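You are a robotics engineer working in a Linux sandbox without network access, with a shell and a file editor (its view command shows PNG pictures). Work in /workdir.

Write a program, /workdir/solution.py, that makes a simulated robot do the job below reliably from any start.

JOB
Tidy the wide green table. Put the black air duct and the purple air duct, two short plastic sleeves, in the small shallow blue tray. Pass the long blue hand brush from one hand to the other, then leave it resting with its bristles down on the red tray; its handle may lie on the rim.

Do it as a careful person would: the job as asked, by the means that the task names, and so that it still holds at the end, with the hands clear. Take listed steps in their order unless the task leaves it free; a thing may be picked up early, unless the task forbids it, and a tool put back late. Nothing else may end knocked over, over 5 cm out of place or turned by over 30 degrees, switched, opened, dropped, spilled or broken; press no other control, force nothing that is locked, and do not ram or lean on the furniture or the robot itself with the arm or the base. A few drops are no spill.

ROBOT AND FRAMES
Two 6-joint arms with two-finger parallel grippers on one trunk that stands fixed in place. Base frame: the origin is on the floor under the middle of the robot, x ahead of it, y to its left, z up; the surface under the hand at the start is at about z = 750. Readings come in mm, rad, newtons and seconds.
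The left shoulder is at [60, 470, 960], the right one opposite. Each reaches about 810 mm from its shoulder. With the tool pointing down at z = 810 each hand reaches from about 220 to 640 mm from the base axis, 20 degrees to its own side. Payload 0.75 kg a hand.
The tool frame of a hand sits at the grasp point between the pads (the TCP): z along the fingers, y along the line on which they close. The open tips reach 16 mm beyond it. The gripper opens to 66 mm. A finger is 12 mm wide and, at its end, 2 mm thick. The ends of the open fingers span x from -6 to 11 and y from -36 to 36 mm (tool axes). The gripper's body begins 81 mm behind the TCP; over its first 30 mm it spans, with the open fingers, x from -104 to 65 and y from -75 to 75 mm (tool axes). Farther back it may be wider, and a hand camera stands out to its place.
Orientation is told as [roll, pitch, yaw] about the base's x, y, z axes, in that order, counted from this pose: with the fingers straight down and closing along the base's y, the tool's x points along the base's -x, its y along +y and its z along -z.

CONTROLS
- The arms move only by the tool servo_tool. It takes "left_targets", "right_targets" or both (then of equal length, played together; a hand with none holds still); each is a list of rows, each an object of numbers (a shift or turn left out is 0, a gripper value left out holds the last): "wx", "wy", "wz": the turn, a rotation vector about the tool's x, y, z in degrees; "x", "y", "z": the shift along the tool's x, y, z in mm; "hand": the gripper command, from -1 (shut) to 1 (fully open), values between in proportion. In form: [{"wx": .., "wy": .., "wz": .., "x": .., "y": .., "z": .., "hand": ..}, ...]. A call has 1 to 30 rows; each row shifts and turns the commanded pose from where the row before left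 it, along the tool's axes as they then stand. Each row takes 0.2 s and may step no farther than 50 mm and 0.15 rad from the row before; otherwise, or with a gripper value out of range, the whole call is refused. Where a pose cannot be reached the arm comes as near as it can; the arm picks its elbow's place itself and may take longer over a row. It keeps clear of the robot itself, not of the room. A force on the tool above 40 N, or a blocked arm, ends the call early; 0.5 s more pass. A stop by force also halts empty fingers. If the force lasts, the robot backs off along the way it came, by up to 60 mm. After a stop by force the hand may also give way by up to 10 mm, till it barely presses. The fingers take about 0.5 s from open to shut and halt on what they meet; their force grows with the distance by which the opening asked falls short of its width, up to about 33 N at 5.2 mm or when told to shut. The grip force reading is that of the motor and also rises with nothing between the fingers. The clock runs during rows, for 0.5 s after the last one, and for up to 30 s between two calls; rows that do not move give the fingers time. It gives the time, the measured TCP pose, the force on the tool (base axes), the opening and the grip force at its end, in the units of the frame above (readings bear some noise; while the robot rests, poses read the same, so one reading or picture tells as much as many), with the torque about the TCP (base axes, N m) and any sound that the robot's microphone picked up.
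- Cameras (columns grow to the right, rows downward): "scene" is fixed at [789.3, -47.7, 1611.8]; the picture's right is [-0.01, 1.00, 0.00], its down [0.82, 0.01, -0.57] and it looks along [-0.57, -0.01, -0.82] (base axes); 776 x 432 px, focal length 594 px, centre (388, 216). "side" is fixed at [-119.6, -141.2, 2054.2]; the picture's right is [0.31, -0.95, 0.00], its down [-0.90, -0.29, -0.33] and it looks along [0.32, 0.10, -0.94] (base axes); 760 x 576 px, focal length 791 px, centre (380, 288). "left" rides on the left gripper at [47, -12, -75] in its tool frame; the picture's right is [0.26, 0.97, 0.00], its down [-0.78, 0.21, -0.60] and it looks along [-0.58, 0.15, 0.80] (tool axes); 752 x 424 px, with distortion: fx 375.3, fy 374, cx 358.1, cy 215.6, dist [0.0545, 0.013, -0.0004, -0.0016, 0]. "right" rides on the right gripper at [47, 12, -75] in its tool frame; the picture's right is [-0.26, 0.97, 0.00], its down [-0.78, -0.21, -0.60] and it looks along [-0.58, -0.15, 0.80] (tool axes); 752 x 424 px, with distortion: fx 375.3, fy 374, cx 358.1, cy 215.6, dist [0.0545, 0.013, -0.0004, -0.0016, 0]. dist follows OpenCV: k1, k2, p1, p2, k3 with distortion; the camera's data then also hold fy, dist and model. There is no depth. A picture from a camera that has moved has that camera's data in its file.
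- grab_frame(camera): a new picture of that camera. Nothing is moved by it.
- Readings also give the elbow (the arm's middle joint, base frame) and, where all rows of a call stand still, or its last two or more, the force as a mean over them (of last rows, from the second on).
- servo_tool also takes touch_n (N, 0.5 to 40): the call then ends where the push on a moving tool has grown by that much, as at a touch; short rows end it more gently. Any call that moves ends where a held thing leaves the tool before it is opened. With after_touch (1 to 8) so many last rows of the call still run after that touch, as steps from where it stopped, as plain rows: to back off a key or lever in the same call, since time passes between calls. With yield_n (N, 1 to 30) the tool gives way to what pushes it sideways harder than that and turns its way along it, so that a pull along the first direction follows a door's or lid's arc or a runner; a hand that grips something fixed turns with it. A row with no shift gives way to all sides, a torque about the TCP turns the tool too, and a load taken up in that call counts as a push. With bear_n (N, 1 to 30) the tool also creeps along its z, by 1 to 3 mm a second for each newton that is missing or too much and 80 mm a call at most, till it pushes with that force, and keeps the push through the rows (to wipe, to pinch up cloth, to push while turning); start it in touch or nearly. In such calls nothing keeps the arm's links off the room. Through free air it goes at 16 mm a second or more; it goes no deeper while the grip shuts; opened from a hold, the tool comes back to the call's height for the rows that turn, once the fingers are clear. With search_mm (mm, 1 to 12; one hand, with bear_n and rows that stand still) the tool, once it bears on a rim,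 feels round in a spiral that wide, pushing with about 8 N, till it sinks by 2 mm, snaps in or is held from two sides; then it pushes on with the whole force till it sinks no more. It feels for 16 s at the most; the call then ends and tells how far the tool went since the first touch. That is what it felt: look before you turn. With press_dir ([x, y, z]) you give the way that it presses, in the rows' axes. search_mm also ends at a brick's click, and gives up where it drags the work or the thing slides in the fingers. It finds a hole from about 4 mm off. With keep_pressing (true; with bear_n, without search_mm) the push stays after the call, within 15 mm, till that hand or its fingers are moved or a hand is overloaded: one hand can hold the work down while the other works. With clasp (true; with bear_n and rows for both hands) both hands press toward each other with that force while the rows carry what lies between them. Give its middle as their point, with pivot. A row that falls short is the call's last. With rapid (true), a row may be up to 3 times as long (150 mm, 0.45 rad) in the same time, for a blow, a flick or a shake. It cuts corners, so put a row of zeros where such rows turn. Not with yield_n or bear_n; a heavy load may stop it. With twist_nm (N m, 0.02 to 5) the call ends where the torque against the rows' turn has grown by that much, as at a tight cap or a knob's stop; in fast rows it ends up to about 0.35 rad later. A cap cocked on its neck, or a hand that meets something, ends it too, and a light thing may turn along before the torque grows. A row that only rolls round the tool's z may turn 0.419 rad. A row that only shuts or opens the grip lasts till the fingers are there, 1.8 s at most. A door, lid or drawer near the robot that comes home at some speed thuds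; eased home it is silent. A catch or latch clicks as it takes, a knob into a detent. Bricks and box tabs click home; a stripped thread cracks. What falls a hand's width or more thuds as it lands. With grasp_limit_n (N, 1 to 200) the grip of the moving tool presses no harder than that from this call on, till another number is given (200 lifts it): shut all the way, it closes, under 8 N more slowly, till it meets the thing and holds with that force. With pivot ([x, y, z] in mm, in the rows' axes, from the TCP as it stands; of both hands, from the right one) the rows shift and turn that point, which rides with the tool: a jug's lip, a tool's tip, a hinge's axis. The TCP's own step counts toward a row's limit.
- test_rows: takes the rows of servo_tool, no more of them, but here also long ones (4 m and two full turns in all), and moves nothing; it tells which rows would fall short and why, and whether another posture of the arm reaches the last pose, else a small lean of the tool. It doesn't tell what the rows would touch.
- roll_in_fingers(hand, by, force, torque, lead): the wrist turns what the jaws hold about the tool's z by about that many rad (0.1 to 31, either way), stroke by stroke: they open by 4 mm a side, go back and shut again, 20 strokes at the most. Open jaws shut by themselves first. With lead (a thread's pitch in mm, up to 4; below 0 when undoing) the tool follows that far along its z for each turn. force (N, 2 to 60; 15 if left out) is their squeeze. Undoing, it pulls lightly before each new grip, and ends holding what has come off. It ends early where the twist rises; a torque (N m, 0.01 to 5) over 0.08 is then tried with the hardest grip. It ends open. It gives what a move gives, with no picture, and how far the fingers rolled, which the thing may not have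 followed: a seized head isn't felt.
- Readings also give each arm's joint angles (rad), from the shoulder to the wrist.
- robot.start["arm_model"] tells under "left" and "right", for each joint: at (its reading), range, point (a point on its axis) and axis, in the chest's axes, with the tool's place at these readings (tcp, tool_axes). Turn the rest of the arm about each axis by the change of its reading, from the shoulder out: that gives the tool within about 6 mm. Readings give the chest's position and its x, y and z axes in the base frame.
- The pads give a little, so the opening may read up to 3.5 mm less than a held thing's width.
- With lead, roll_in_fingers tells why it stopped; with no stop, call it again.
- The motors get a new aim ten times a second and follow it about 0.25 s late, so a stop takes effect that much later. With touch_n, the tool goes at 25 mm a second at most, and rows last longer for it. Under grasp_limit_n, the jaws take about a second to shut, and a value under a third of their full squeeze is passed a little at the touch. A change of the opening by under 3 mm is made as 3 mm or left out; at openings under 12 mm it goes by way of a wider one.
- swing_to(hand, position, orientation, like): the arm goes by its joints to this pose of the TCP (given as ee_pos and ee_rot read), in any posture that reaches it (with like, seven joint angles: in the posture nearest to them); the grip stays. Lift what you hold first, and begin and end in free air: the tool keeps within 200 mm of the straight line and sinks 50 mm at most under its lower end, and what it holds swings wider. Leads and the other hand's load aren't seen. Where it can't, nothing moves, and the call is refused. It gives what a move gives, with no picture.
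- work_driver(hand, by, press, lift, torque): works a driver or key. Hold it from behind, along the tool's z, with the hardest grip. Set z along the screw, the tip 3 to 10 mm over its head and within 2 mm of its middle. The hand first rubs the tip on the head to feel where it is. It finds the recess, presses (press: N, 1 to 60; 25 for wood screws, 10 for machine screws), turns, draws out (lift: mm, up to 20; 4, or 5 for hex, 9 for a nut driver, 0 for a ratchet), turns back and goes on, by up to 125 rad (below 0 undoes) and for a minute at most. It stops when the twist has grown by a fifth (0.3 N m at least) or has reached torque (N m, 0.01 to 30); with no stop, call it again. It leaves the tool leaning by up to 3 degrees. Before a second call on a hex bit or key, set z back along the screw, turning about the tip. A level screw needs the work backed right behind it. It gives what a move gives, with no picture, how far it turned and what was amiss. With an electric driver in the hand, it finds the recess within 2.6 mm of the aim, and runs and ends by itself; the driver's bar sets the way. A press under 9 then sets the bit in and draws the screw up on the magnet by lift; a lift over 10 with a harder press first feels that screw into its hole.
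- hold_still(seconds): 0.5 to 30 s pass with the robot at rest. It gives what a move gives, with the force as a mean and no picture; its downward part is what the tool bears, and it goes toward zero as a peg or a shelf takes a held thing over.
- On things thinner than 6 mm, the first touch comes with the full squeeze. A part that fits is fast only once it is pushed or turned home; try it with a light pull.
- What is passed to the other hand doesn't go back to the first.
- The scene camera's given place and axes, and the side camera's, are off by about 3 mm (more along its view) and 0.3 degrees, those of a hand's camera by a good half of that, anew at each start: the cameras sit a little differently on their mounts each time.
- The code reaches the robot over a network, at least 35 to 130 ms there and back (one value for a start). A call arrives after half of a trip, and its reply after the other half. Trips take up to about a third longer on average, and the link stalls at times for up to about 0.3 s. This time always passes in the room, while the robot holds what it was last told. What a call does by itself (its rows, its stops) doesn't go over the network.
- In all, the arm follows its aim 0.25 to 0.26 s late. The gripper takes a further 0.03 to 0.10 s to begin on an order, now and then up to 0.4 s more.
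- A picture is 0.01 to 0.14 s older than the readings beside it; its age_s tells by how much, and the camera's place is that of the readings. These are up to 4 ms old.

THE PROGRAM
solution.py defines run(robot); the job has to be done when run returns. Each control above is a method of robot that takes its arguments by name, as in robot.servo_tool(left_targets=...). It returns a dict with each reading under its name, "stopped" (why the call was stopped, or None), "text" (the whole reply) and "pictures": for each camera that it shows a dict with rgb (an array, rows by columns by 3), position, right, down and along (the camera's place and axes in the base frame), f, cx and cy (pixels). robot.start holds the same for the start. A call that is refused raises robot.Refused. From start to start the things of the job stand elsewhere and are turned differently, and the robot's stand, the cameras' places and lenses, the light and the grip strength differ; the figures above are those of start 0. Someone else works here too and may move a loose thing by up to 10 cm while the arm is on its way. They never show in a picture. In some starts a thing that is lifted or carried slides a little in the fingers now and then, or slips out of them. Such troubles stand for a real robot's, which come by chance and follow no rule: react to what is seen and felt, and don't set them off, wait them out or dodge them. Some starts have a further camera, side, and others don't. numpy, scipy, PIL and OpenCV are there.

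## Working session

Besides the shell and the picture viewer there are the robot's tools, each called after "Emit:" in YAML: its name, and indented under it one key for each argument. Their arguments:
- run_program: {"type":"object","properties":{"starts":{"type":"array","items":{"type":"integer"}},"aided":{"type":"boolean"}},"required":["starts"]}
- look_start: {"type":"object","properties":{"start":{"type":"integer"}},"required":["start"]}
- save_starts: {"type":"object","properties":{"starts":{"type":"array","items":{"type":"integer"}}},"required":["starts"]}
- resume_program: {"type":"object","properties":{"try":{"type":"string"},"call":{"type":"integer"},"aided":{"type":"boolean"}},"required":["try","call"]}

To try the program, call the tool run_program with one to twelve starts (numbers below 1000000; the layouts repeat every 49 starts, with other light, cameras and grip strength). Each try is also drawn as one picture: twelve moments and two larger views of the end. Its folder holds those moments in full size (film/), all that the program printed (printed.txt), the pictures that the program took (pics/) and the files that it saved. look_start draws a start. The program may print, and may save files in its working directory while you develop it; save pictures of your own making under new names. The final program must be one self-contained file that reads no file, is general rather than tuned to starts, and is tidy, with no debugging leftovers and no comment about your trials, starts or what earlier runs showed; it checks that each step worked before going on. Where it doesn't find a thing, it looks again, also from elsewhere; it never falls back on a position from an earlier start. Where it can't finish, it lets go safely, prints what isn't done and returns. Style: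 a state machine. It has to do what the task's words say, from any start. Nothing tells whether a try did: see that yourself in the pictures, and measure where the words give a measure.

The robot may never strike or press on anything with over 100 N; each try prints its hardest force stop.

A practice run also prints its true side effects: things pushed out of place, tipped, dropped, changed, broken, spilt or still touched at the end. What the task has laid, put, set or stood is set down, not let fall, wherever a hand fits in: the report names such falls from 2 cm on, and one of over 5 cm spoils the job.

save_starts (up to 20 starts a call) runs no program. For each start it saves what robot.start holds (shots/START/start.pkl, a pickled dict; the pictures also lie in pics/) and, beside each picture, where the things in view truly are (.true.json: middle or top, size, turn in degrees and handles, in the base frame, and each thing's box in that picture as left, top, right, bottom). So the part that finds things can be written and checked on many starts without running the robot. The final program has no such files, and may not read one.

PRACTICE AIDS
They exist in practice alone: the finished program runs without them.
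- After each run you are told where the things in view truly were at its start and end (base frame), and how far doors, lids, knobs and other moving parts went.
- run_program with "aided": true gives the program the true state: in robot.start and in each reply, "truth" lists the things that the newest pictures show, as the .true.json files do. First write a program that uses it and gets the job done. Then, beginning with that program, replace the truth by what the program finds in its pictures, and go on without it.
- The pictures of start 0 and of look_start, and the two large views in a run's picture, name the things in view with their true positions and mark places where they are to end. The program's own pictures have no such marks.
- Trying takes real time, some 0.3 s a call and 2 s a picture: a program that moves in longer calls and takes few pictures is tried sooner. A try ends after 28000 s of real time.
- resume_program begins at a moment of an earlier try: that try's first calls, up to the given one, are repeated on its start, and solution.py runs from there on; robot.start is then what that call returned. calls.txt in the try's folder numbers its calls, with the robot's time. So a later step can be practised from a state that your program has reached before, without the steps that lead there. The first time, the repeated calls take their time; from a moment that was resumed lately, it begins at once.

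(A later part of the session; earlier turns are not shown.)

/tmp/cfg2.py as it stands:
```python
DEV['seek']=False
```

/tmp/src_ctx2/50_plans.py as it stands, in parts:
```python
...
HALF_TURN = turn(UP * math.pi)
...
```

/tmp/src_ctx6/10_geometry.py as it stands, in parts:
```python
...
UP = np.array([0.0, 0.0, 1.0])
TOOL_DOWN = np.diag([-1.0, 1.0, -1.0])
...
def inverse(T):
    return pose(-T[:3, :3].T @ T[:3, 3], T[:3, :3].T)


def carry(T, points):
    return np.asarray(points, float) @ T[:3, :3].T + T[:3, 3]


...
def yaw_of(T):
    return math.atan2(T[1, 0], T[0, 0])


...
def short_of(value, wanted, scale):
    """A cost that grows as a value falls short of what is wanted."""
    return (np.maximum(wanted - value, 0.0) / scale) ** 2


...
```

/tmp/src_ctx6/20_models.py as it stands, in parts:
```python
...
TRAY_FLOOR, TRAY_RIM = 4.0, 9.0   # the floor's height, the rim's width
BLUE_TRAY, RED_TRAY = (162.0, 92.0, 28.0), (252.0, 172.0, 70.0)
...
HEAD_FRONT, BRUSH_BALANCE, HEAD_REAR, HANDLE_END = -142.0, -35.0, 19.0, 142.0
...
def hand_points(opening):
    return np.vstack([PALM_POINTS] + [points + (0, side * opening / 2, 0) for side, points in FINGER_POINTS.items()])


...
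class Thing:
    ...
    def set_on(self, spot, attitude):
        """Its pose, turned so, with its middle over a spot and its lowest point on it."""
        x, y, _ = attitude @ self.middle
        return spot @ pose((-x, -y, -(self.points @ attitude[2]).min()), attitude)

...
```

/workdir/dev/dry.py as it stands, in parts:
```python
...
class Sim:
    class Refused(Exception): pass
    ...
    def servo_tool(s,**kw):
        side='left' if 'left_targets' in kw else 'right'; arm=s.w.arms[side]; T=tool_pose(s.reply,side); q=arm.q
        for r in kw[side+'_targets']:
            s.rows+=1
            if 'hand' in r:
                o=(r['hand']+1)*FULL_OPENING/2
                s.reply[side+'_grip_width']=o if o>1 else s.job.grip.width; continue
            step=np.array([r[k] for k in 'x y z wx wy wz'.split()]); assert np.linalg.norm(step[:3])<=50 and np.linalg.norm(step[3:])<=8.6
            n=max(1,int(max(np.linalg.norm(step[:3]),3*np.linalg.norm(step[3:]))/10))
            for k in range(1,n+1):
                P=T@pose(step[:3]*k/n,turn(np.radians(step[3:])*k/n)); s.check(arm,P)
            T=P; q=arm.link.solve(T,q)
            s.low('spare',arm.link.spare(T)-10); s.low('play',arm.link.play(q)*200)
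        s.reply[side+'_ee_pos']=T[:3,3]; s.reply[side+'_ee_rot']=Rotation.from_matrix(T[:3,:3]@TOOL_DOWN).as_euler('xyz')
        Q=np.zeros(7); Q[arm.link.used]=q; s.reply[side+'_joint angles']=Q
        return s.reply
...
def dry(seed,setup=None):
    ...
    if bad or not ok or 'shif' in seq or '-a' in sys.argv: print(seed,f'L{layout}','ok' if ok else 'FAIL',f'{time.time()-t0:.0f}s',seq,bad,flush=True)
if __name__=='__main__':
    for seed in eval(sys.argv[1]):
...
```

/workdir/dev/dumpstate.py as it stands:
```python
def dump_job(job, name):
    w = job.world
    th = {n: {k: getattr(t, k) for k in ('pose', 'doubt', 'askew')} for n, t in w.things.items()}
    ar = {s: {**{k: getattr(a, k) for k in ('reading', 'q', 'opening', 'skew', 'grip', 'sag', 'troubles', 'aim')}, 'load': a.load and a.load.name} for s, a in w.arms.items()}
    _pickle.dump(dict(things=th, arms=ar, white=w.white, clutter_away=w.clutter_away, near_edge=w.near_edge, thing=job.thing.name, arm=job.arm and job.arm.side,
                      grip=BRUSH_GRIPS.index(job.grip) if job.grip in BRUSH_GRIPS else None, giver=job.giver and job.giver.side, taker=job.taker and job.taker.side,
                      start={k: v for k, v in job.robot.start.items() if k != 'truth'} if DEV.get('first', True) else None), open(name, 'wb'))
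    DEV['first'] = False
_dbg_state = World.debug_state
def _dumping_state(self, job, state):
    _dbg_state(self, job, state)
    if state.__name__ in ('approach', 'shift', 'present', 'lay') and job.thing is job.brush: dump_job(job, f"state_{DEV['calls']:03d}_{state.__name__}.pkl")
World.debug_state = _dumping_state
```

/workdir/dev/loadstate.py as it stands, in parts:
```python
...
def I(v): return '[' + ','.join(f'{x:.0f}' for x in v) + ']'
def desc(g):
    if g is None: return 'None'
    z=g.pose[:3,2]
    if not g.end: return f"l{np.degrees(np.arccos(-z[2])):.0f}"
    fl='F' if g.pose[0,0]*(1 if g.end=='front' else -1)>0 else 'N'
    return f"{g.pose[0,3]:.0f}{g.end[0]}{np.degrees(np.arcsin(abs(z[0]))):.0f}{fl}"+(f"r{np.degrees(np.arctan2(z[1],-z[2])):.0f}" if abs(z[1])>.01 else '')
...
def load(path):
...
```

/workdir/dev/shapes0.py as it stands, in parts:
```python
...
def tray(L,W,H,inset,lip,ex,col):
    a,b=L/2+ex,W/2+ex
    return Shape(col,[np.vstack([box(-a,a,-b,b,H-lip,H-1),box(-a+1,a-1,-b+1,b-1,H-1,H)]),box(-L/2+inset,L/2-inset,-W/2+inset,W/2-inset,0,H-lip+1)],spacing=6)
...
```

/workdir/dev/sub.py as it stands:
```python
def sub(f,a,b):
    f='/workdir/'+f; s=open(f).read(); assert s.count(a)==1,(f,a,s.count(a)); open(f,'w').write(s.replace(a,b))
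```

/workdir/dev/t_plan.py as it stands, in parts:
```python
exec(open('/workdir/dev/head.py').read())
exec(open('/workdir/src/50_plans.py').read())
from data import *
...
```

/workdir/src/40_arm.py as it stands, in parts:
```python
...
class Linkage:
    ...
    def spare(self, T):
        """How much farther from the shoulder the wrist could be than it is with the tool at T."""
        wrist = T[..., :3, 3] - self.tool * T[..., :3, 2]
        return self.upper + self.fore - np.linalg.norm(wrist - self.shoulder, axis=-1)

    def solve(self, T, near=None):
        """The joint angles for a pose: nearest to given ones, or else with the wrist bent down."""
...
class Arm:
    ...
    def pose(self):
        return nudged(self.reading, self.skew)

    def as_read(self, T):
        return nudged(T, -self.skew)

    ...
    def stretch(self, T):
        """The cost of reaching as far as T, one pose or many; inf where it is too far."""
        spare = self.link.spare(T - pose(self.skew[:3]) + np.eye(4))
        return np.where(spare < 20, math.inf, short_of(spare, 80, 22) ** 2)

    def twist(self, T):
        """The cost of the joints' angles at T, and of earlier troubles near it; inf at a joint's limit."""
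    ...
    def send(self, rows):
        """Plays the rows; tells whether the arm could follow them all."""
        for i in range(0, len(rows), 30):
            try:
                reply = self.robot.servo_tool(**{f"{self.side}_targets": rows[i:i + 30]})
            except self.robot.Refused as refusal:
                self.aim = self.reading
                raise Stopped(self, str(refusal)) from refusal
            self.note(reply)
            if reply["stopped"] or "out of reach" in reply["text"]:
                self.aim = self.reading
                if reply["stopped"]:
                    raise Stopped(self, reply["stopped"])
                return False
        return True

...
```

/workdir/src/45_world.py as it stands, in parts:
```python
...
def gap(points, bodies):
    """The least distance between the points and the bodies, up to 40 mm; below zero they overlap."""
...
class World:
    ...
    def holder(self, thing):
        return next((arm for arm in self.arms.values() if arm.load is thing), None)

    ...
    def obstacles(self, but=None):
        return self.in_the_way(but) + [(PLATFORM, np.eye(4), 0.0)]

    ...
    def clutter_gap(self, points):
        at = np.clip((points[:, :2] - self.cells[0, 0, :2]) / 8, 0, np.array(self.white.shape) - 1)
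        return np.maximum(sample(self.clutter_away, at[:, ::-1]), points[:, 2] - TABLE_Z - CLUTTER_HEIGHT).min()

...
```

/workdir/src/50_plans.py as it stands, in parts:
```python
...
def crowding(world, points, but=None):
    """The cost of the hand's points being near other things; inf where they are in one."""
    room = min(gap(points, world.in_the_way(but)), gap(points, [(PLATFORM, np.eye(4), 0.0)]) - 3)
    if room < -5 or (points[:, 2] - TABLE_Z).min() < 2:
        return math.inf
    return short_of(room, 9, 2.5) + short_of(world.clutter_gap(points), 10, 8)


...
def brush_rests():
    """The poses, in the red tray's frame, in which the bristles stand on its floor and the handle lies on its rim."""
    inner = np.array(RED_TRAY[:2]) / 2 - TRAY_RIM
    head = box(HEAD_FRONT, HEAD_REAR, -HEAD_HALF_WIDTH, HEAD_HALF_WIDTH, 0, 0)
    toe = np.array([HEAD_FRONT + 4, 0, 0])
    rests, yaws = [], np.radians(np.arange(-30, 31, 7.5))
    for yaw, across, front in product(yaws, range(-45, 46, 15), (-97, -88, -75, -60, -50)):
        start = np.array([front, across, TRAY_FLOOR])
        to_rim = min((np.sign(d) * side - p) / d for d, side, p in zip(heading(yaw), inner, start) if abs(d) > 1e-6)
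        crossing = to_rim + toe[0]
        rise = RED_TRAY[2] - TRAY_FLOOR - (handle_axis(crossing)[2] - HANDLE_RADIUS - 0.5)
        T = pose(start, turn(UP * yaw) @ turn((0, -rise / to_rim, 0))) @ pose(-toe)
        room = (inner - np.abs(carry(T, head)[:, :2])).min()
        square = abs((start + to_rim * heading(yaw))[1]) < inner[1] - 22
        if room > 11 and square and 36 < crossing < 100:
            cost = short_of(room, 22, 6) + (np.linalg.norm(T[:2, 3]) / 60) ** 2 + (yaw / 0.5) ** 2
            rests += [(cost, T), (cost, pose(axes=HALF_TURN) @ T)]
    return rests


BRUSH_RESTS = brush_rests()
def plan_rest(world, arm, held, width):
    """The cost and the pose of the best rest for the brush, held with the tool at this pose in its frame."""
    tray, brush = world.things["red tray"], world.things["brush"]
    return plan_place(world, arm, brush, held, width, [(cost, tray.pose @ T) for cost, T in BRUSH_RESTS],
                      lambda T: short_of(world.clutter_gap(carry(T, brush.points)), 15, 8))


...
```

```bash
cd /workdir && export OMP_NUM_THREADS=1 OPENBLAS_NUM_THREADS=1 && cat > /tmp/rest.py <<'E'
exec(open('/workdir/dev/loadstate.py').read())
import os
for f in sorted(glob.glob('/workdir/runs/03[5-7]*/state_*_lay.pkl')+glob.glob('/workdir/runs/040*/state_*_lay.pkl')):
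    job,w=load(f); arm=job.arm; held=inverse(arm.grip)
    c,T=plan_rest(w,arm,held,job.grip.width)
    if T is None: print(f,'None'); continue
    H=T@held; q=arm.link.solve(arm.as_read(H))
    rm=[gap(carry(H,hand_points(job.grip.width+o)),w.obstacles(job.brush)) for o in (0,10,14)]
    print(f[14:-4],f'L{int(f.split("start")[1][:4])%49}',arm.side[0],desc(job.grip),f'cost {c:.0f} spare {arm.link.spare(arm.as_read(H)):.0f} q5 {q[4]:.2f} room',I(rm),'tray',I(w.things['red tray'].pose[:2,3]))
E
python3 /tmp/rest.py
```

```text
035_start2980/state_125_lay L40 r -56f20F cost 1 spare 165 q5 1.23 room [23,23,23] tray [318,-203]
035_start3176/state_117_lay L40 r -56f30F cost 1 spare 301 q5 0.57 room [7,7,7] tray [328,-200]
035_start3225/state_142_lay L40 r -56f20F cost 1 spare 285 q5 0.53 room [25,25,25] tray [323,-204]
035_start3274/state_117_lay L40 r -56f20F cost 1 spare 280 q5 0.54 room [25,25,25] tray [329,-199]
035_start3323/state_110_lay L40 r -56f30F cost 1 spare 295 q5 0.55 room [11,11,11] tray [332,-200]
036_start3382/state_094_lay L1 l -97f40F cost 4 spare 48 q5 0.48 room [8,7,6] tray [373,-195]
036_start3386/state_102_lay L5 r -56f10F cost 1 spare 171 q5 0.87 room [34,30,28] tray [482,-303]
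036_start3390/state_111_lay L9 r -56f20F cost 1 spare 213 q5 0.75 room [25,25,25] tray [424,-252]
036_start3394/state_094_lay L13 r -56f20F cost 1 spare 154 q5 0.78 room [22,22,22] tray [478,-198]
036_start3398/state_102_lay L17 l 55r43N cost 2 spare 66 q5 0.51 room [8,7,7] tray [422,-198]
036_start3402/state_100_lay L21 r -56f30F cost 1 spare 94 q5 1.51 room [9,9,9] tray [430,-254]
036_start3407/state_107_lay L26 r -56f10F cost 1 spare 248 q5 0.71 room [34,30,29] tray [367,-248]
036_start3410/state_101_lay L29 l 49r38N cost 2 spare 63 q5 0.63 room [9,9,9] tray [369,-199]
036_start3414/state_107_lay L33 r -56f30F cost 1 spare 214 q5 0.74 room [11,11,11] tray [422,-201]
036_start3418/state_098_lay L37 r -56f30F cost 1 spare 255 q5 0.70 room [10,10,10] tray [375,-199]
036_start3422/state_126_lay L41 r -56f10F cost 1 spare 200 q5 0.65 room [31,28,27] tray [375,-151]
036_start3426/state_111_lay L45 r -56f30F cost 1 spare 196 q5 0.70 room [11,11,11] tray [427,-151]
037_start3430/state_097_lay L0 r -56f30F cost 1 spare 216 q5 0.70 room [8,8,8] tray [424,-201]
037_start3432/state_137_lay L2 l 55r43N cost 11 spare 50 q5 0.57 room [3,4,4] tray [427,-246]
037_start3434/state_113_lay L4 l 55r43N cost 31 spare 52 q5 0.53 room [-4,-3,-3] tray [427,-252]
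037_start3436/state_103_lay L6 r -56f10F cost 1 spare 248 q5 0.75 room [32,30,28] tray [413,-360]
037_start3438/state_100_lay L8 r -14r22F cost 1 spare 150 q5 0.88 room [34,30,29] tray [473,-198]
037_start3440/state_095_lay L10 r 6r22F cost 1 spare 208 q5 0.75 room [30,29,28] tray [422,-200]
037_start3442/state_133_lay L12 r -56f10F cost 1 spare 213 q5 0.72 room [30,30,28] tray [424,-249]
037_start3444/state_135_lay L14 r -77f40F cost 1 spare 277 q5 0.86 room [11,11,11] tray [378,-202]
037_start3446/state_099_lay L16 r -56f20F cost 1 spare 159 q5 0.82 room [24,24,24] tray [474,-206]
037_start3448/state_116_lay L18 r -56f30F cost 1 spare 215 q5 0.75 room [12,12,12] tray [428,-200]
037_start3450/state_107_lay L20 r -77f40F cost 1 spare 241 q5 0.85 room [7,7,7] tray [424,-205]
037_start3452/state_106_lay L22 l 55r43N cost 10 spare 55 q5 0.52 room [2,2,2] tray [377,-249]
040_start3422/state_098_lay L41 r -55f10N cost 1 spare 192 q5 0.69 room [34,30,29] tray [376,-154]
040_start3434/state_119_lay L4 l 55r43N cost 34 spare 50 q5 0.55 room [-3,-4,-3] tray [428,-252]
040_start3448/state_114_lay L18 r -56f30F cost 1 spare 213 q5 0.76 room [11,11,11] tray [428,-200]
```

```bash
cd /workdir && export OMP_NUM_THREADS=1 OPENBLAS_NUM_THREADS=1 && cat > /tmp/p18.py <<'E'
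import sys; sys.path.insert(0,'/workdir/dev')
from sub import sub
sub('src/50_plans.py','''    """The poses, in the red tray's frame, in which the bristles stand on its floor and the handle lies on its rim."""
''','''    """The poses, in the red tray's frame, in which the bristles stand on its floor and the handle lies on its rim.

    To keep the fingertips off the rim, the handle may also be let go a little over it.
    """
''')
sub('src/50_plans.py','''    for yaw, across, front in product(yaws, range(-45, 46, 15), (-97, -88, -75, -60, -50)):''',
'''    for yaw, across, front, over in product(yaws, range(-45, 46, 15), (-97, -88, -75, -60, -50), (0, 8)):''')
sub('src/50_plans.py','''        rise = RED_TRAY[2] - TRAY_FLOOR - (''','''        rise = RED_TRAY[2] + over - TRAY_FLOOR - (''')
sub('src/50_plans.py','''(yaw / 0.5) ** 2
            rests''','''(yaw / 0.5) ** 2 + over / 4
            rests''')
E
python3 /tmp/p18.py && time python3 /tmp/rest.py | grep -v "room \[[123][0-9],"
```

```text
035_start3176/state_117_lay L40 r -56f30F cost 1 spare 301 q5 0.57 room [7,7,7] tray [328,-200]
036_start3382/state_094_lay L1 l -97f40F cost 4 spare 48 q5 0.48 room [8,7,6] tray [373,-195]
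036_start3398/state_102_lay L17 l 55r43N cost 2 spare 66 q5 0.51 room [8,7,7] tray [422,-198]
036_start3402/state_100_lay L21 r -56f30F cost 1 spare 94 q5 1.51 room [9,9,9] tray [430,-254]
036_start3410/state_101_lay L29 l 49r38N cost 2 spare 63 q5 0.63 room [9,9,9] tray [369,-199]
037_start3430/state_097_lay L0 r -56f30F cost 1 spare 216 q5 0.70 room [8,8,8] tray [424,-201]
037_start3432/state_137_lay L2 l 55r43N cost 11 spare 50 q5 0.57 room [3,4,4] tray [427,-246]
037_start3434/state_113_lay L4 l 55r43N cost 26 spare 40 q5 0.65 room [2,2,2] tray [427,-252]
037_start3450/state_107_lay L20 r -77f40F cost 1 spare 241 q5 0.85 room [7,7,7] tray [424,-205]
037_start3452/state_106_lay L22 l 55r43N cost 8 spare 56 q5 0.68 room [5,5,5] tray [377,-249]
040_start3434/state_119_lay L4 l 55r43N cost 29 spare 39 q5 0.67 room [1,1,1] tray [428,-252]
real	0m10.938s
user	0m10.785s
sys	0m0.153s
```

```bash
cd /workdir && export OMP_NUM_THREADS=1 OPENBLAS_NUM_THREADS=1 && cat > /tmp/rest2.py <<'E'
exec(open('/workdir/dev/loadstate.py').read())
for f in sys.argv[1:]:
    job,w=load(f); arm=job.arm; held=inverse(arm.grip); tray=job.red
    print('held',I(held[:3,3]),np.degrees(Rotation.from_matrix(held[:3,:3]@TOOL_DOWN.T).as_euler('xyz')))
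    out=[]
    for c,R in BRUSH_RESTS:
        T=tray.pose@R; H=T@held; st=float(arm.stretch(H))
        if st>40: continue
        pts=carry(H,hand_points(job.grip.width+10)); rm=gap(pts,w.obstacles(job.brush)); q=arm.link.solve(arm.as_read(H))
        cl=short_of(w.clutter_gap(carry(T,job.brush.points)),15,8)
        toe=carry(R,(HEAD_FRONT+4,0,0))
        out.append((c+st+arm.twist(H)+crowding(w,pts,job.brush)+cl,f'base {c:.1f} stretch {st:.1f} (sp {arm.link.spare(arm.as_read(H)):.0f}) twist {arm.twist(H):.1f} q5 {q[4]:.2f} room {rm:.1f} clut {cl:.1f} toe {I(toe)} yaw {np.degrees(yaw_of(R)):.0f} pitch {np.degrees(np.arcsin(R[2,0])):.1f}'))
    for c,s in sorted(out)[:14]: print(f'{c:.1f}',s)
E
python3 /tmp/rest2.py runs/037_start3434/state_113_lay.pkl runs/037_start3432/state_137_lay.pkl
```

```text
held [52,-1,59] [  -0.4  -44.4 -179.7]
25.8 base 5.5 stretch 11.6 (sp 40) twist 0.0 q5 0.65 room 1.6 clut 0.0 toe [-50,-15,4] yaw 22 pitch 8.3
30.8 base 3.6 stretch 3.1 (sp 52) twist 0.0 q5 0.53 room -3.3 clut 0.0 toe [-50,-15,4] yaw 22 pitch 5.7
35.0 base 2.2 stretch 8.6 (sp 44) twist 0.0 q5 0.60 room -3.3 clut 0.0 toe [-60,0,4] yaw 15 pitch 5.6
35.1 base 3.4 stretch 7.6 (sp 44) twist 0.0 q5 0.57 room -3.3 clut 0.0 toe [-50,-30,4] yaw 22 pitch 5.7
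36.5 base 5.1 stretch 22.5 (sp 33) twist 0.2 q5 0.68 room 1.6 clut 0.0 toe [-50,-30,4] yaw 22 pitch 8.3
37.2 base 1.7 stretch 21.7 (sp 34) twist 0.4 q5 0.62 room -0.1 clut 0.0 toe [-75,0,4] yaw 15 pitch 4.8
38.3 base 4.2 stretch 23.9 (sp 33) twist 0.2 q5 0.71 room 1.1 clut 0.0 toe [-60,0,4] yaw 15 pitch 8.1
40.0 base 4.0 stretch 9.9 (sp 42) twist 0.1 q5 0.55 room -3.7 clut 0.0 toe [-50,-45,4] yaw 30 pitch 5.1
41.0 base 5.9 stretch 25.9 (sp 31) twist 0.3 q5 0.67 room 1.6 clut 0.0 toe [-50,-45,4] yaw 30 pitch 7.5
41.8 base 2.0 stretch 14.3 (sp 38) twist 0.2 q5 0.58 room -3.6 clut 0.0 toe [-60,-30,4] yaw 22 pitch 5.2
44.4 base 3.9 stretch 16.2 (sp 37) twist 0.2 q5 0.60 room -3.3 clut 0.0 toe [-50,-45,4] yaw 22 pitch 5.7
44.6 base 1.9 stretch 18.4 (sp 36) twist 0.2 q5 0.64 room -3.3 clut 0.0 toe [-60,-15,4] yaw 15 pitch 5.6
46.3 base 1.5 stretch 33.2 (sp 28) twist 0.8 q5 0.61 room 0.8 clut 0.0 toe [-75,-30,4] yaw 22 pitch 4.5
47.3 base 4.0 stretch 34.6 (sp 28) twist 0.5 q5 0.69 room 1.8 clut 0.0 toe [-60,-30,4] yaw 22 pitch 7.6
held [59,1,68] [  -0.3  -43.7 -179.2]
11.1 base 3.6 stretch 2.7 (sp 50) twist 0.0 q5 0.57 room 3.6 clut 0.0 toe [-50,-15,4] yaw 22 pitch 5.7
14.3 base 3.4 stretch 6.2 (sp 44) twist 0.0 q5 0.60 room 3.6 clut 0.0 toe [-50,-30,4] yaw 22 pitch 5.7
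14.4 base 2.2 stretch 6.4 (sp 44) twist 0.0 q5 0.61 room 3.0 clut 0.0 toe [-60,0,4] yaw 15 pitch 5.6
16.7 base 5.5 stretch 11.2 (sp 38) twist 0.0 q5 0.69 room 11.8 clut 0.0 toe [-50,-15,4] yaw 22 pitch 8.3
18.5 base 2.1 stretch 12.1 (sp 38) twist 0.1 q5 0.69 room 3.9 clut 0.0 toe [-60,15,4] yaw 7 pitch 5.8
21.1 base 1.9 stretch 13.4 (sp 37) twist 0.1 q5 0.65 room 3.0 clut 0.0 toe [-60,-15,4] yaw 15 pitch 5.6
21.5 base 3.9 stretch 12.7 (sp 37) twist 0.1 q5 0.63 room 3.6 clut 0.0 toe [-50,-45,4] yaw 22 pitch 5.7
23.0 base 2.0 stretch 12.3 (sp 37) twist 0.2 q5 0.61 room 1.7 clut 0.0 toe [-60,-30,4] yaw 22 pitch 5.2
23.4 base 4.0 stretch 10.2 (sp 39) twist 0.1 q5 0.61 room 1.5 clut 0.0 toe [-50,-45,4] yaw 30 pitch 5.1
24.1 base 3.7 stretch 16.4 (sp 35) twist 0.2 q5 0.76 room 4.1 clut 0.0 toe [-60,45,4] yaw 0 pitch 5.9
24.6 base 4.2 stretch 20.3 (sp 32) twist 0.2 q5 0.73 room 11.2 clut 0.0 toe [-60,0,4] yaw 15 pitch 8.1
25.6 base 1.7 stretch 17.6 (sp 34) twist 0.3 q5 0.64 room 2.9 clut 0.0 toe [-75,0,4] yaw 15 pitch 4.8
25.7 base 5.1 stretch 20.5 (sp 31) twist 0.2 q5 0.72 room 11.8 clut 0.0 toe [-50,-30,4] yaw 22 pitch 8.3
30.5 base 1.9 stretch 24.0 (sp 30) twist 0.4 q5 0.73 room 3.9 clut 0.0 toe [-60,0,4] yaw 7 pitch 5.8
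```

```bash
cd /workdir && export OMP_NUM_THREADS=1 OPENBLAS_NUM_THREADS=1 && cat > /tmp/p19.py <<'E'
import sys; sys.path.insert(0,'/workdir/dev')
from sub import sub
sub('src/50_plans.py','''    To keep the fingertips off the rim, the handle may also be let go a little over it.
''','''    To keep the fingertips off the rim, the brush may also be let slide down its last few millimetres.
''')
sub('src/50_plans.py','''    for yaw, across, front, over in product(yaws, range(-45, 46, 15), (-97, -88, -75, -60, -50), (0, 8)):''',
'''    for yaw, across, front in product(yaws, range(-45, 46, 15), (-97, -88, -75, -60, -50)):''')
sub('src/50_plans.py','''        rise = RED_TRAY[2] + over - TRAY_FLOOR - (''','''        rise = RED_TRAY[2] - TRAY_FLOOR - (''')
sub('src/50_plans.py','''(yaw / 0.5) ** 2 + over / 4
            rests += [(cost, T), (cost, pose(axes=HALF_TURN) @ T)]
''','''(yaw / 0.5) ** 2
            rests += [(cost + over, pose(over * UP, axes) @ T) for over in (0, 7) for axes in (np.eye(3), HALF_TURN)]
''')
E
python3 /tmp/p19.py && python3 /tmp/rest2.py runs/037_start3434/state_113_lay.pkl runs/037_start3432/state_137_lay.pkl | cut -c1-150 | awk 'NR<6 || (NR>15 && NR<21)'; python3 /tmp/rest.py | grep -v "room \[[123][0-9],"
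```

```text
held [52,-1,59] [  -0.4  -44.4 -179.7]
25.1 base 10.6 stretch 3.3 (sp 51) twist 0.0 q5 0.55 room 0.6 clut 0.0 toe [-50,-15,11] yaw 22 pitch 5.7
29.6 base 10.4 stretch 7.9 (sp 44) twist 0.0 q5 0.58 room 0.6 clut 0.0 toe [-50,-30,11] yaw 22 pitch 5.7
30.7 base 9.2 stretch 9.0 (sp 43) twist 0.0 q5 0.61 room 0.2 clut 0.0 toe [-60,0,11] yaw 15 pitch 5.6
30.8 base 3.6 stretch 3.1 (sp 52) twist 0.0 q5 0.53 room -3.3 clut 0.0 toe [-50,-15,4] yaw 22 pitch 5.7
held [59,1,68] [  -0.3  -43.7 -179.2]
11.1 base 3.6 stretch 2.7 (sp 50) twist 0.0 q5 0.57 room 3.6 clut 0.0 toe [-50,-15,4] yaw 22 pitch 5.7
13.5 base 10.6 stretch 2.9 (sp 50) twist 0.0 q5 0.58 room 10.5 clut 0.0 toe [-50,-15,11] yaw 22 pitch 5.7
14.3 base 3.4 stretch 6.2 (sp 44) twist 0.0 q5 0.60 room 3.6 clut 0.0 toe [-50,-30,4] yaw 22 pitch 5.7
14.4 base 2.2 stretch 6.4 (sp 44) twist 0.0 q5 0.61 room 3.0 clut 0.0 toe [-60,0,4] yaw 15 pitch 5.6
035_start3176/state_117_lay L40 r -56f30F cost 1 spare 301 q5 0.57 room [7,7,7] tray [328,-200]
036_start3382/state_094_lay L1 l -97f40F cost 4 spare 48 q5 0.48 room [8,7,6] tray [373,-195]
036_start3398/state_102_lay L17 l 55r43N cost 2 spare 66 q5 0.51 room [8,7,7] tray [422,-198]
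036_start3402/state_100_lay L21 r -56f30F cost 1 spare 94 q5 1.51 room [9,9,9] tray [430,-254]
036_start3410/state_101_lay L29 l 49r38N cost 2 spare 63 q5 0.63 room [9,9,9] tray [369,-199]
037_start3430/state_097_lay L0 r -56f30F cost 1 spare 216 q5 0.70 room [8,8,8] tray [424,-201]
037_start3432/state_137_lay L2 l 55r43N cost 11 spare 50 q5 0.57 room [3,4,4] tray [427,-246]
037_start3434/state_113_lay L4 l 55r43N cost 25 spare 51 q5 0.55 room [1,1,1] tray [427,-252]
037_start3450/state_107_lay L20 r -77f40F cost 1 spare 241 q5 0.85 room [7,7,7] tray [424,-205]
037_start3452/state_106_lay L22 l 55r43N cost 10 spare 55 q5 0.52 room [2,2,2] tray [377,-249]
040_start3434/state_119_lay L4 l 55r43N cost 27 spare 50 q5 0.57 room [0,0,0] tray [428,-252]
```

```bash
cd /workdir && export OMP_NUM_THREADS=1 OPENBLAS_NUM_THREADS=1 && cat > /tmp/p20.py <<'E'
import sys; sys.path.insert(0,'/workdir/dev')
from sub import sub
sub('src/50_plans.py','''            rests += [(cost + over, pose(over * UP, axes) @ T) for over in (0, 7) for axes in (np.eye(3), HALF_TURN)]
''','''            rests += [(cost + 0.7 * over, pose(over * UP, axes) @ T)
                      for over, axes in product((0, 9), (np.eye(3), HALF_TURN))]
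''')
E
python3 /tmp/p20.py && python3 /tmp/rest.py | grep -v "room \[[123][0-9],"; python3 build.py /tmp/cfg2.py dev/dumpstate.py
cat > dev/fuzz.py <<'E'
"""dry run with random faults; reports crashes only. usage: fuzz.py seeds"""
import sys; seeds=eval(sys.argv[1]); sys.argv=['x','[]']+sys.argv[2:]
src=open('/workdir/dev/dry.py').read().replace("if __name__=='__main__':","if False:")
exec(src)
Sim.check=lambda *a:None
def setup(S):
    w,rng=S.w,np.random.default_rng(S.rng.integers(1<<30)); p=rng.choice([.01,.03,.08]); true={}
    servo=S.servo_tool
    def faulty(**kw):
        r=dict(servo(**kw)); u=rng.random(); side='left' if 'left_targets' in kw else 'right'
        if u<p/2: r['stopped']='force'
        elif u<p*.8: r['text']='out of reach'
        elif u<p*.9: raise S.Refused('no')
        elif u<p*1.3 and w.arms[side].load:
            S.reply[side+'_grip_width']=r[side+'_grip_width']=0.5; r['stopped']='lost'
        return r
    S.servo_tool=faulty
    def refresh(things,forget):
        for t in things:
            if w.holder(t): t.pose=w.holder(t).pose@w.holder(t).grip; continue
            if t.pose is not None: true[t]=t.pose
            elif rng.random()<.7:
                t.pose=true.get(t,S.orig[t.name]) if not t.askew or rng.random()<.5 else t.set_on(S.orig[t.name],t.attitudes[rng.integers(len(t.attitudes))])
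            if forget and rng.random()<p*2: t.pose=None; w.changes+=1
    def look(arm,target=None,anew=False):
        refresh([a.load for a in w.arms.values() if a.load],False)
        if anew and target: refresh([target],False)
        if rng.random()<p*3 or (target and target.pose is None): return [False,None][rng.integers(2)]
        return True
    w.look=look; w.survey=lambda things,forget=True: refresh(things,forget)
import traceback
for seed in seeds:
    try: dry(seed,setup); print('  ',seed,'loads',[bool(a.load) for a in S.w.arms.values()],len(S.seq),flush=True) if any(a.load for a in S.w.arms.values()) or len(S.seq)>150 else None
    except Exception: print(seed,'CRASH',' '.join(S.seq[-8:]),traceback.format_exc()[-700:],flush=True)
E
(timeout 550 python3 dev/fuzz.py "range(0,40)" > /tmp/f1.txt 2>&1 &) ; timeout 550 python3 dev/fuzz.py "range(100,140)" > /tmp/f2.txt 2>&1; grep -A14 CRASH /tmp/f1.txt /tmp/f2.txt | cut -c1-200 | head -120; grep -c "" /tmp/f1.txt /tmp/f2.txt
```

```text
035_start3176/state_117_lay L40 r -56f30F cost 1 spare 301 q5 0.57 room [7,7,7] tray [328,-200]
036_start3382/state_094_lay L1 l -97f40F cost 4 spare 48 q5 0.48 room [8,7,6] tray [373,-195]
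036_start3398/state_102_lay L17 l 55r43N cost 2 spare 66 q5 0.51 room [8,7,7] tray [422,-198]
036_start3402/state_100_lay L21 r -56f30F cost 1 spare 94 q5 1.51 room [9,9,9] tray [430,-254]
036_start3410/state_101_lay L29 l 49r38N cost 2 spare 63 q5 0.63 room [9,9,9] tray [369,-199]
037_start3430/state_097_lay L0 r -56f30F cost 1 spare 216 q5 0.70 room [8,8,8] tray [424,-201]
037_start3432/state_137_lay L2 l 55r43N cost 11 spare 50 q5 0.57 room [3,4,4] tray [427,-246]
037_start3434/state_113_lay L4 l 55r43N cost 20 spare 51 q5 0.55 room [3,3,3] tray [427,-252]
037_start3450/state_107_lay L20 r -77f40F cost 1 spare 241 q5 0.85 room [7,7,7] tray [424,-205]
037_start3452/state_106_lay L22 l 55r43N cost 10 spare 54 q5 0.54 room [7,7,7] tray [377,-249]
040_start3434/state_119_lay L4 l 55r43N cost 22 spare 50 q5 0.57 room [2,2,2] tray [428,-252]
2236 lines dev
/tmp/f1.txt:4
/tmp/f2.txt:4
```

```bash
cd /workdir && cat /tmp/f1.txt /tmp/f2.txt | cut -c1-600; ps aux | grep fuzz | head -3
```

```text
4 L4 FAIL 15s surv appr surv appr pick reco surv sear appr reco surv sear appr surv appr pick appr pick reco stow reco stow reco stow sear stow reco put_ appr pick stow sear stow veri sear appr surv sear reco reco reco surv sear reco surv appr pick appr pick pres(r-56f30N) take pres(r55r43N) take reco surv sear pres(r55r43N) reco pres(r55r43N) take lay(l55r43N) reco surv sear stud appr chec {}
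8 L8 FAIL 70s reco surv appr surv sear appr surv D conf appr surv sear reco surv stud appr pick appr pick appr surv appr pick stow reco stow reco surv stud reco surv sear stud appr surv appr pick appr surv appr pick stow sear put_ appr pick reco surv appr pick appr pick reco surv appr pick reco surv appr pick pres(l-113f30N) take pres(l6r22F) take pres(l6r22F) take pres(l6r22F) take reco reco surv pres(l6r22F) take reco surv pres(l6r22F) take pres(l6r22F) take reco surv lay(r6r22F) veri conf chec {}
14 L14 FAIL 58s surv appr pick reco surv appr pick appr pick appr pick appr surv appr pick appr pick appr pick reco surv D reco surv conf sear conf sear appr surv appr pick reco surv appr pick stow sear stow reco reco reco surv sear reco surv sear stud appr pick stow reco surv sear stud sear appr pick pres(l41r30Nr-15) take reco surv pres(l-56f30F) take reco surv pres(l-56f30F) take reco surv sear pres(l-76f20F) take pres(l-76f20F) take lay(r-76f20F) {}
15 L15 FAIL 199s appr pick appr surv appr pick reco surv sear appr surv sear stud D appr reco surv sear appr pick reco surv appr reco surv appr pick stow reco surv stud reco surv stud reco reco surv sear stud appr surv appr surv sear appr pick stow reco stow put_ appr pick appr surv appr pick reco surv appr reco surv appr pick pres(l-97f40F) reco pres(l-14r22F) take pres(l-14r22F) take pres(l-14r22F) take reco surv pres(l5r22N) take pres(l6r11F) reco reco pres(l6r11F) take pres(l-14r22F) take pres(l-14r22F) take put_ chec sear conf reco surv conf sear stud appr pick chec {}
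100 L2 FAIL 66s reco surv appr pick stow <blue tray[367,169]> reco surv stud reco surv stud appr surv appr pick appr reco surv appr pick reco surv appr pick appr surv sear reco surv sear appr surv appr pick reco surv appr pick reco surv D appr surv appr pick reco reco reco surv appr pick reco reco surv appr surv sear appr pick reco surv sear stud appr chec {}
101 L3 FAIL 227s surv sear sear insp stud sear stud reco surv stud appr reco surv appr surv sear appr surv sear appr pick reco surv appr surv sear appr pick stow put_ sear appr <purple duct[313,47]> surv sear stud appr surv sear sear reco surv appr pick reco surv sear sear reco surv appr pick reco surv appr surv sear sear appr reco reco surv sear stud appr surv sear appr sear stud appr surv sear appr chec {}
102 L4 FAIL 23s surv appr surv sear stud reco surv stud appr reco reco surv appr pick appr pick appr surv appr pick reco reco surv sear appr pick stow sear put_ sear stud sear sear sear stud appr surv D conf reco reco surv sear conf appr <brush[280,-421]> pick appr reco surv appr pick pres(r-56f20F) take lay(l55r43N) reco lay(l55r43N) reco lay(l55r43N) {'reco:spare': -42, 'appr:spare': -196, 'appr:play': -6, 'pick:play': -40}
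105 L7 FAIL 25s surv sear insp stud reco surv stud appr <black duct[518,117]> reco surv appr pick appr reco reco reco reco surv appr reco reco surv appr surv D appr surv sear appr pick stow reco stow reco surv conf appr pick pres(l49r38N) take reco surv pres(l-56f20F) take reco surv sear pres(l-76f30N) take pres(l-56f20F) take lay(r-56f20F) sear lay(r-56f20F) reco lay(r-56f20F) reco surv chec sear stud sear stud chec sear chec {}
agent     9140  0.0  0.0   4320  2612 ?        S    22:04   0:00 grep fuzz
```

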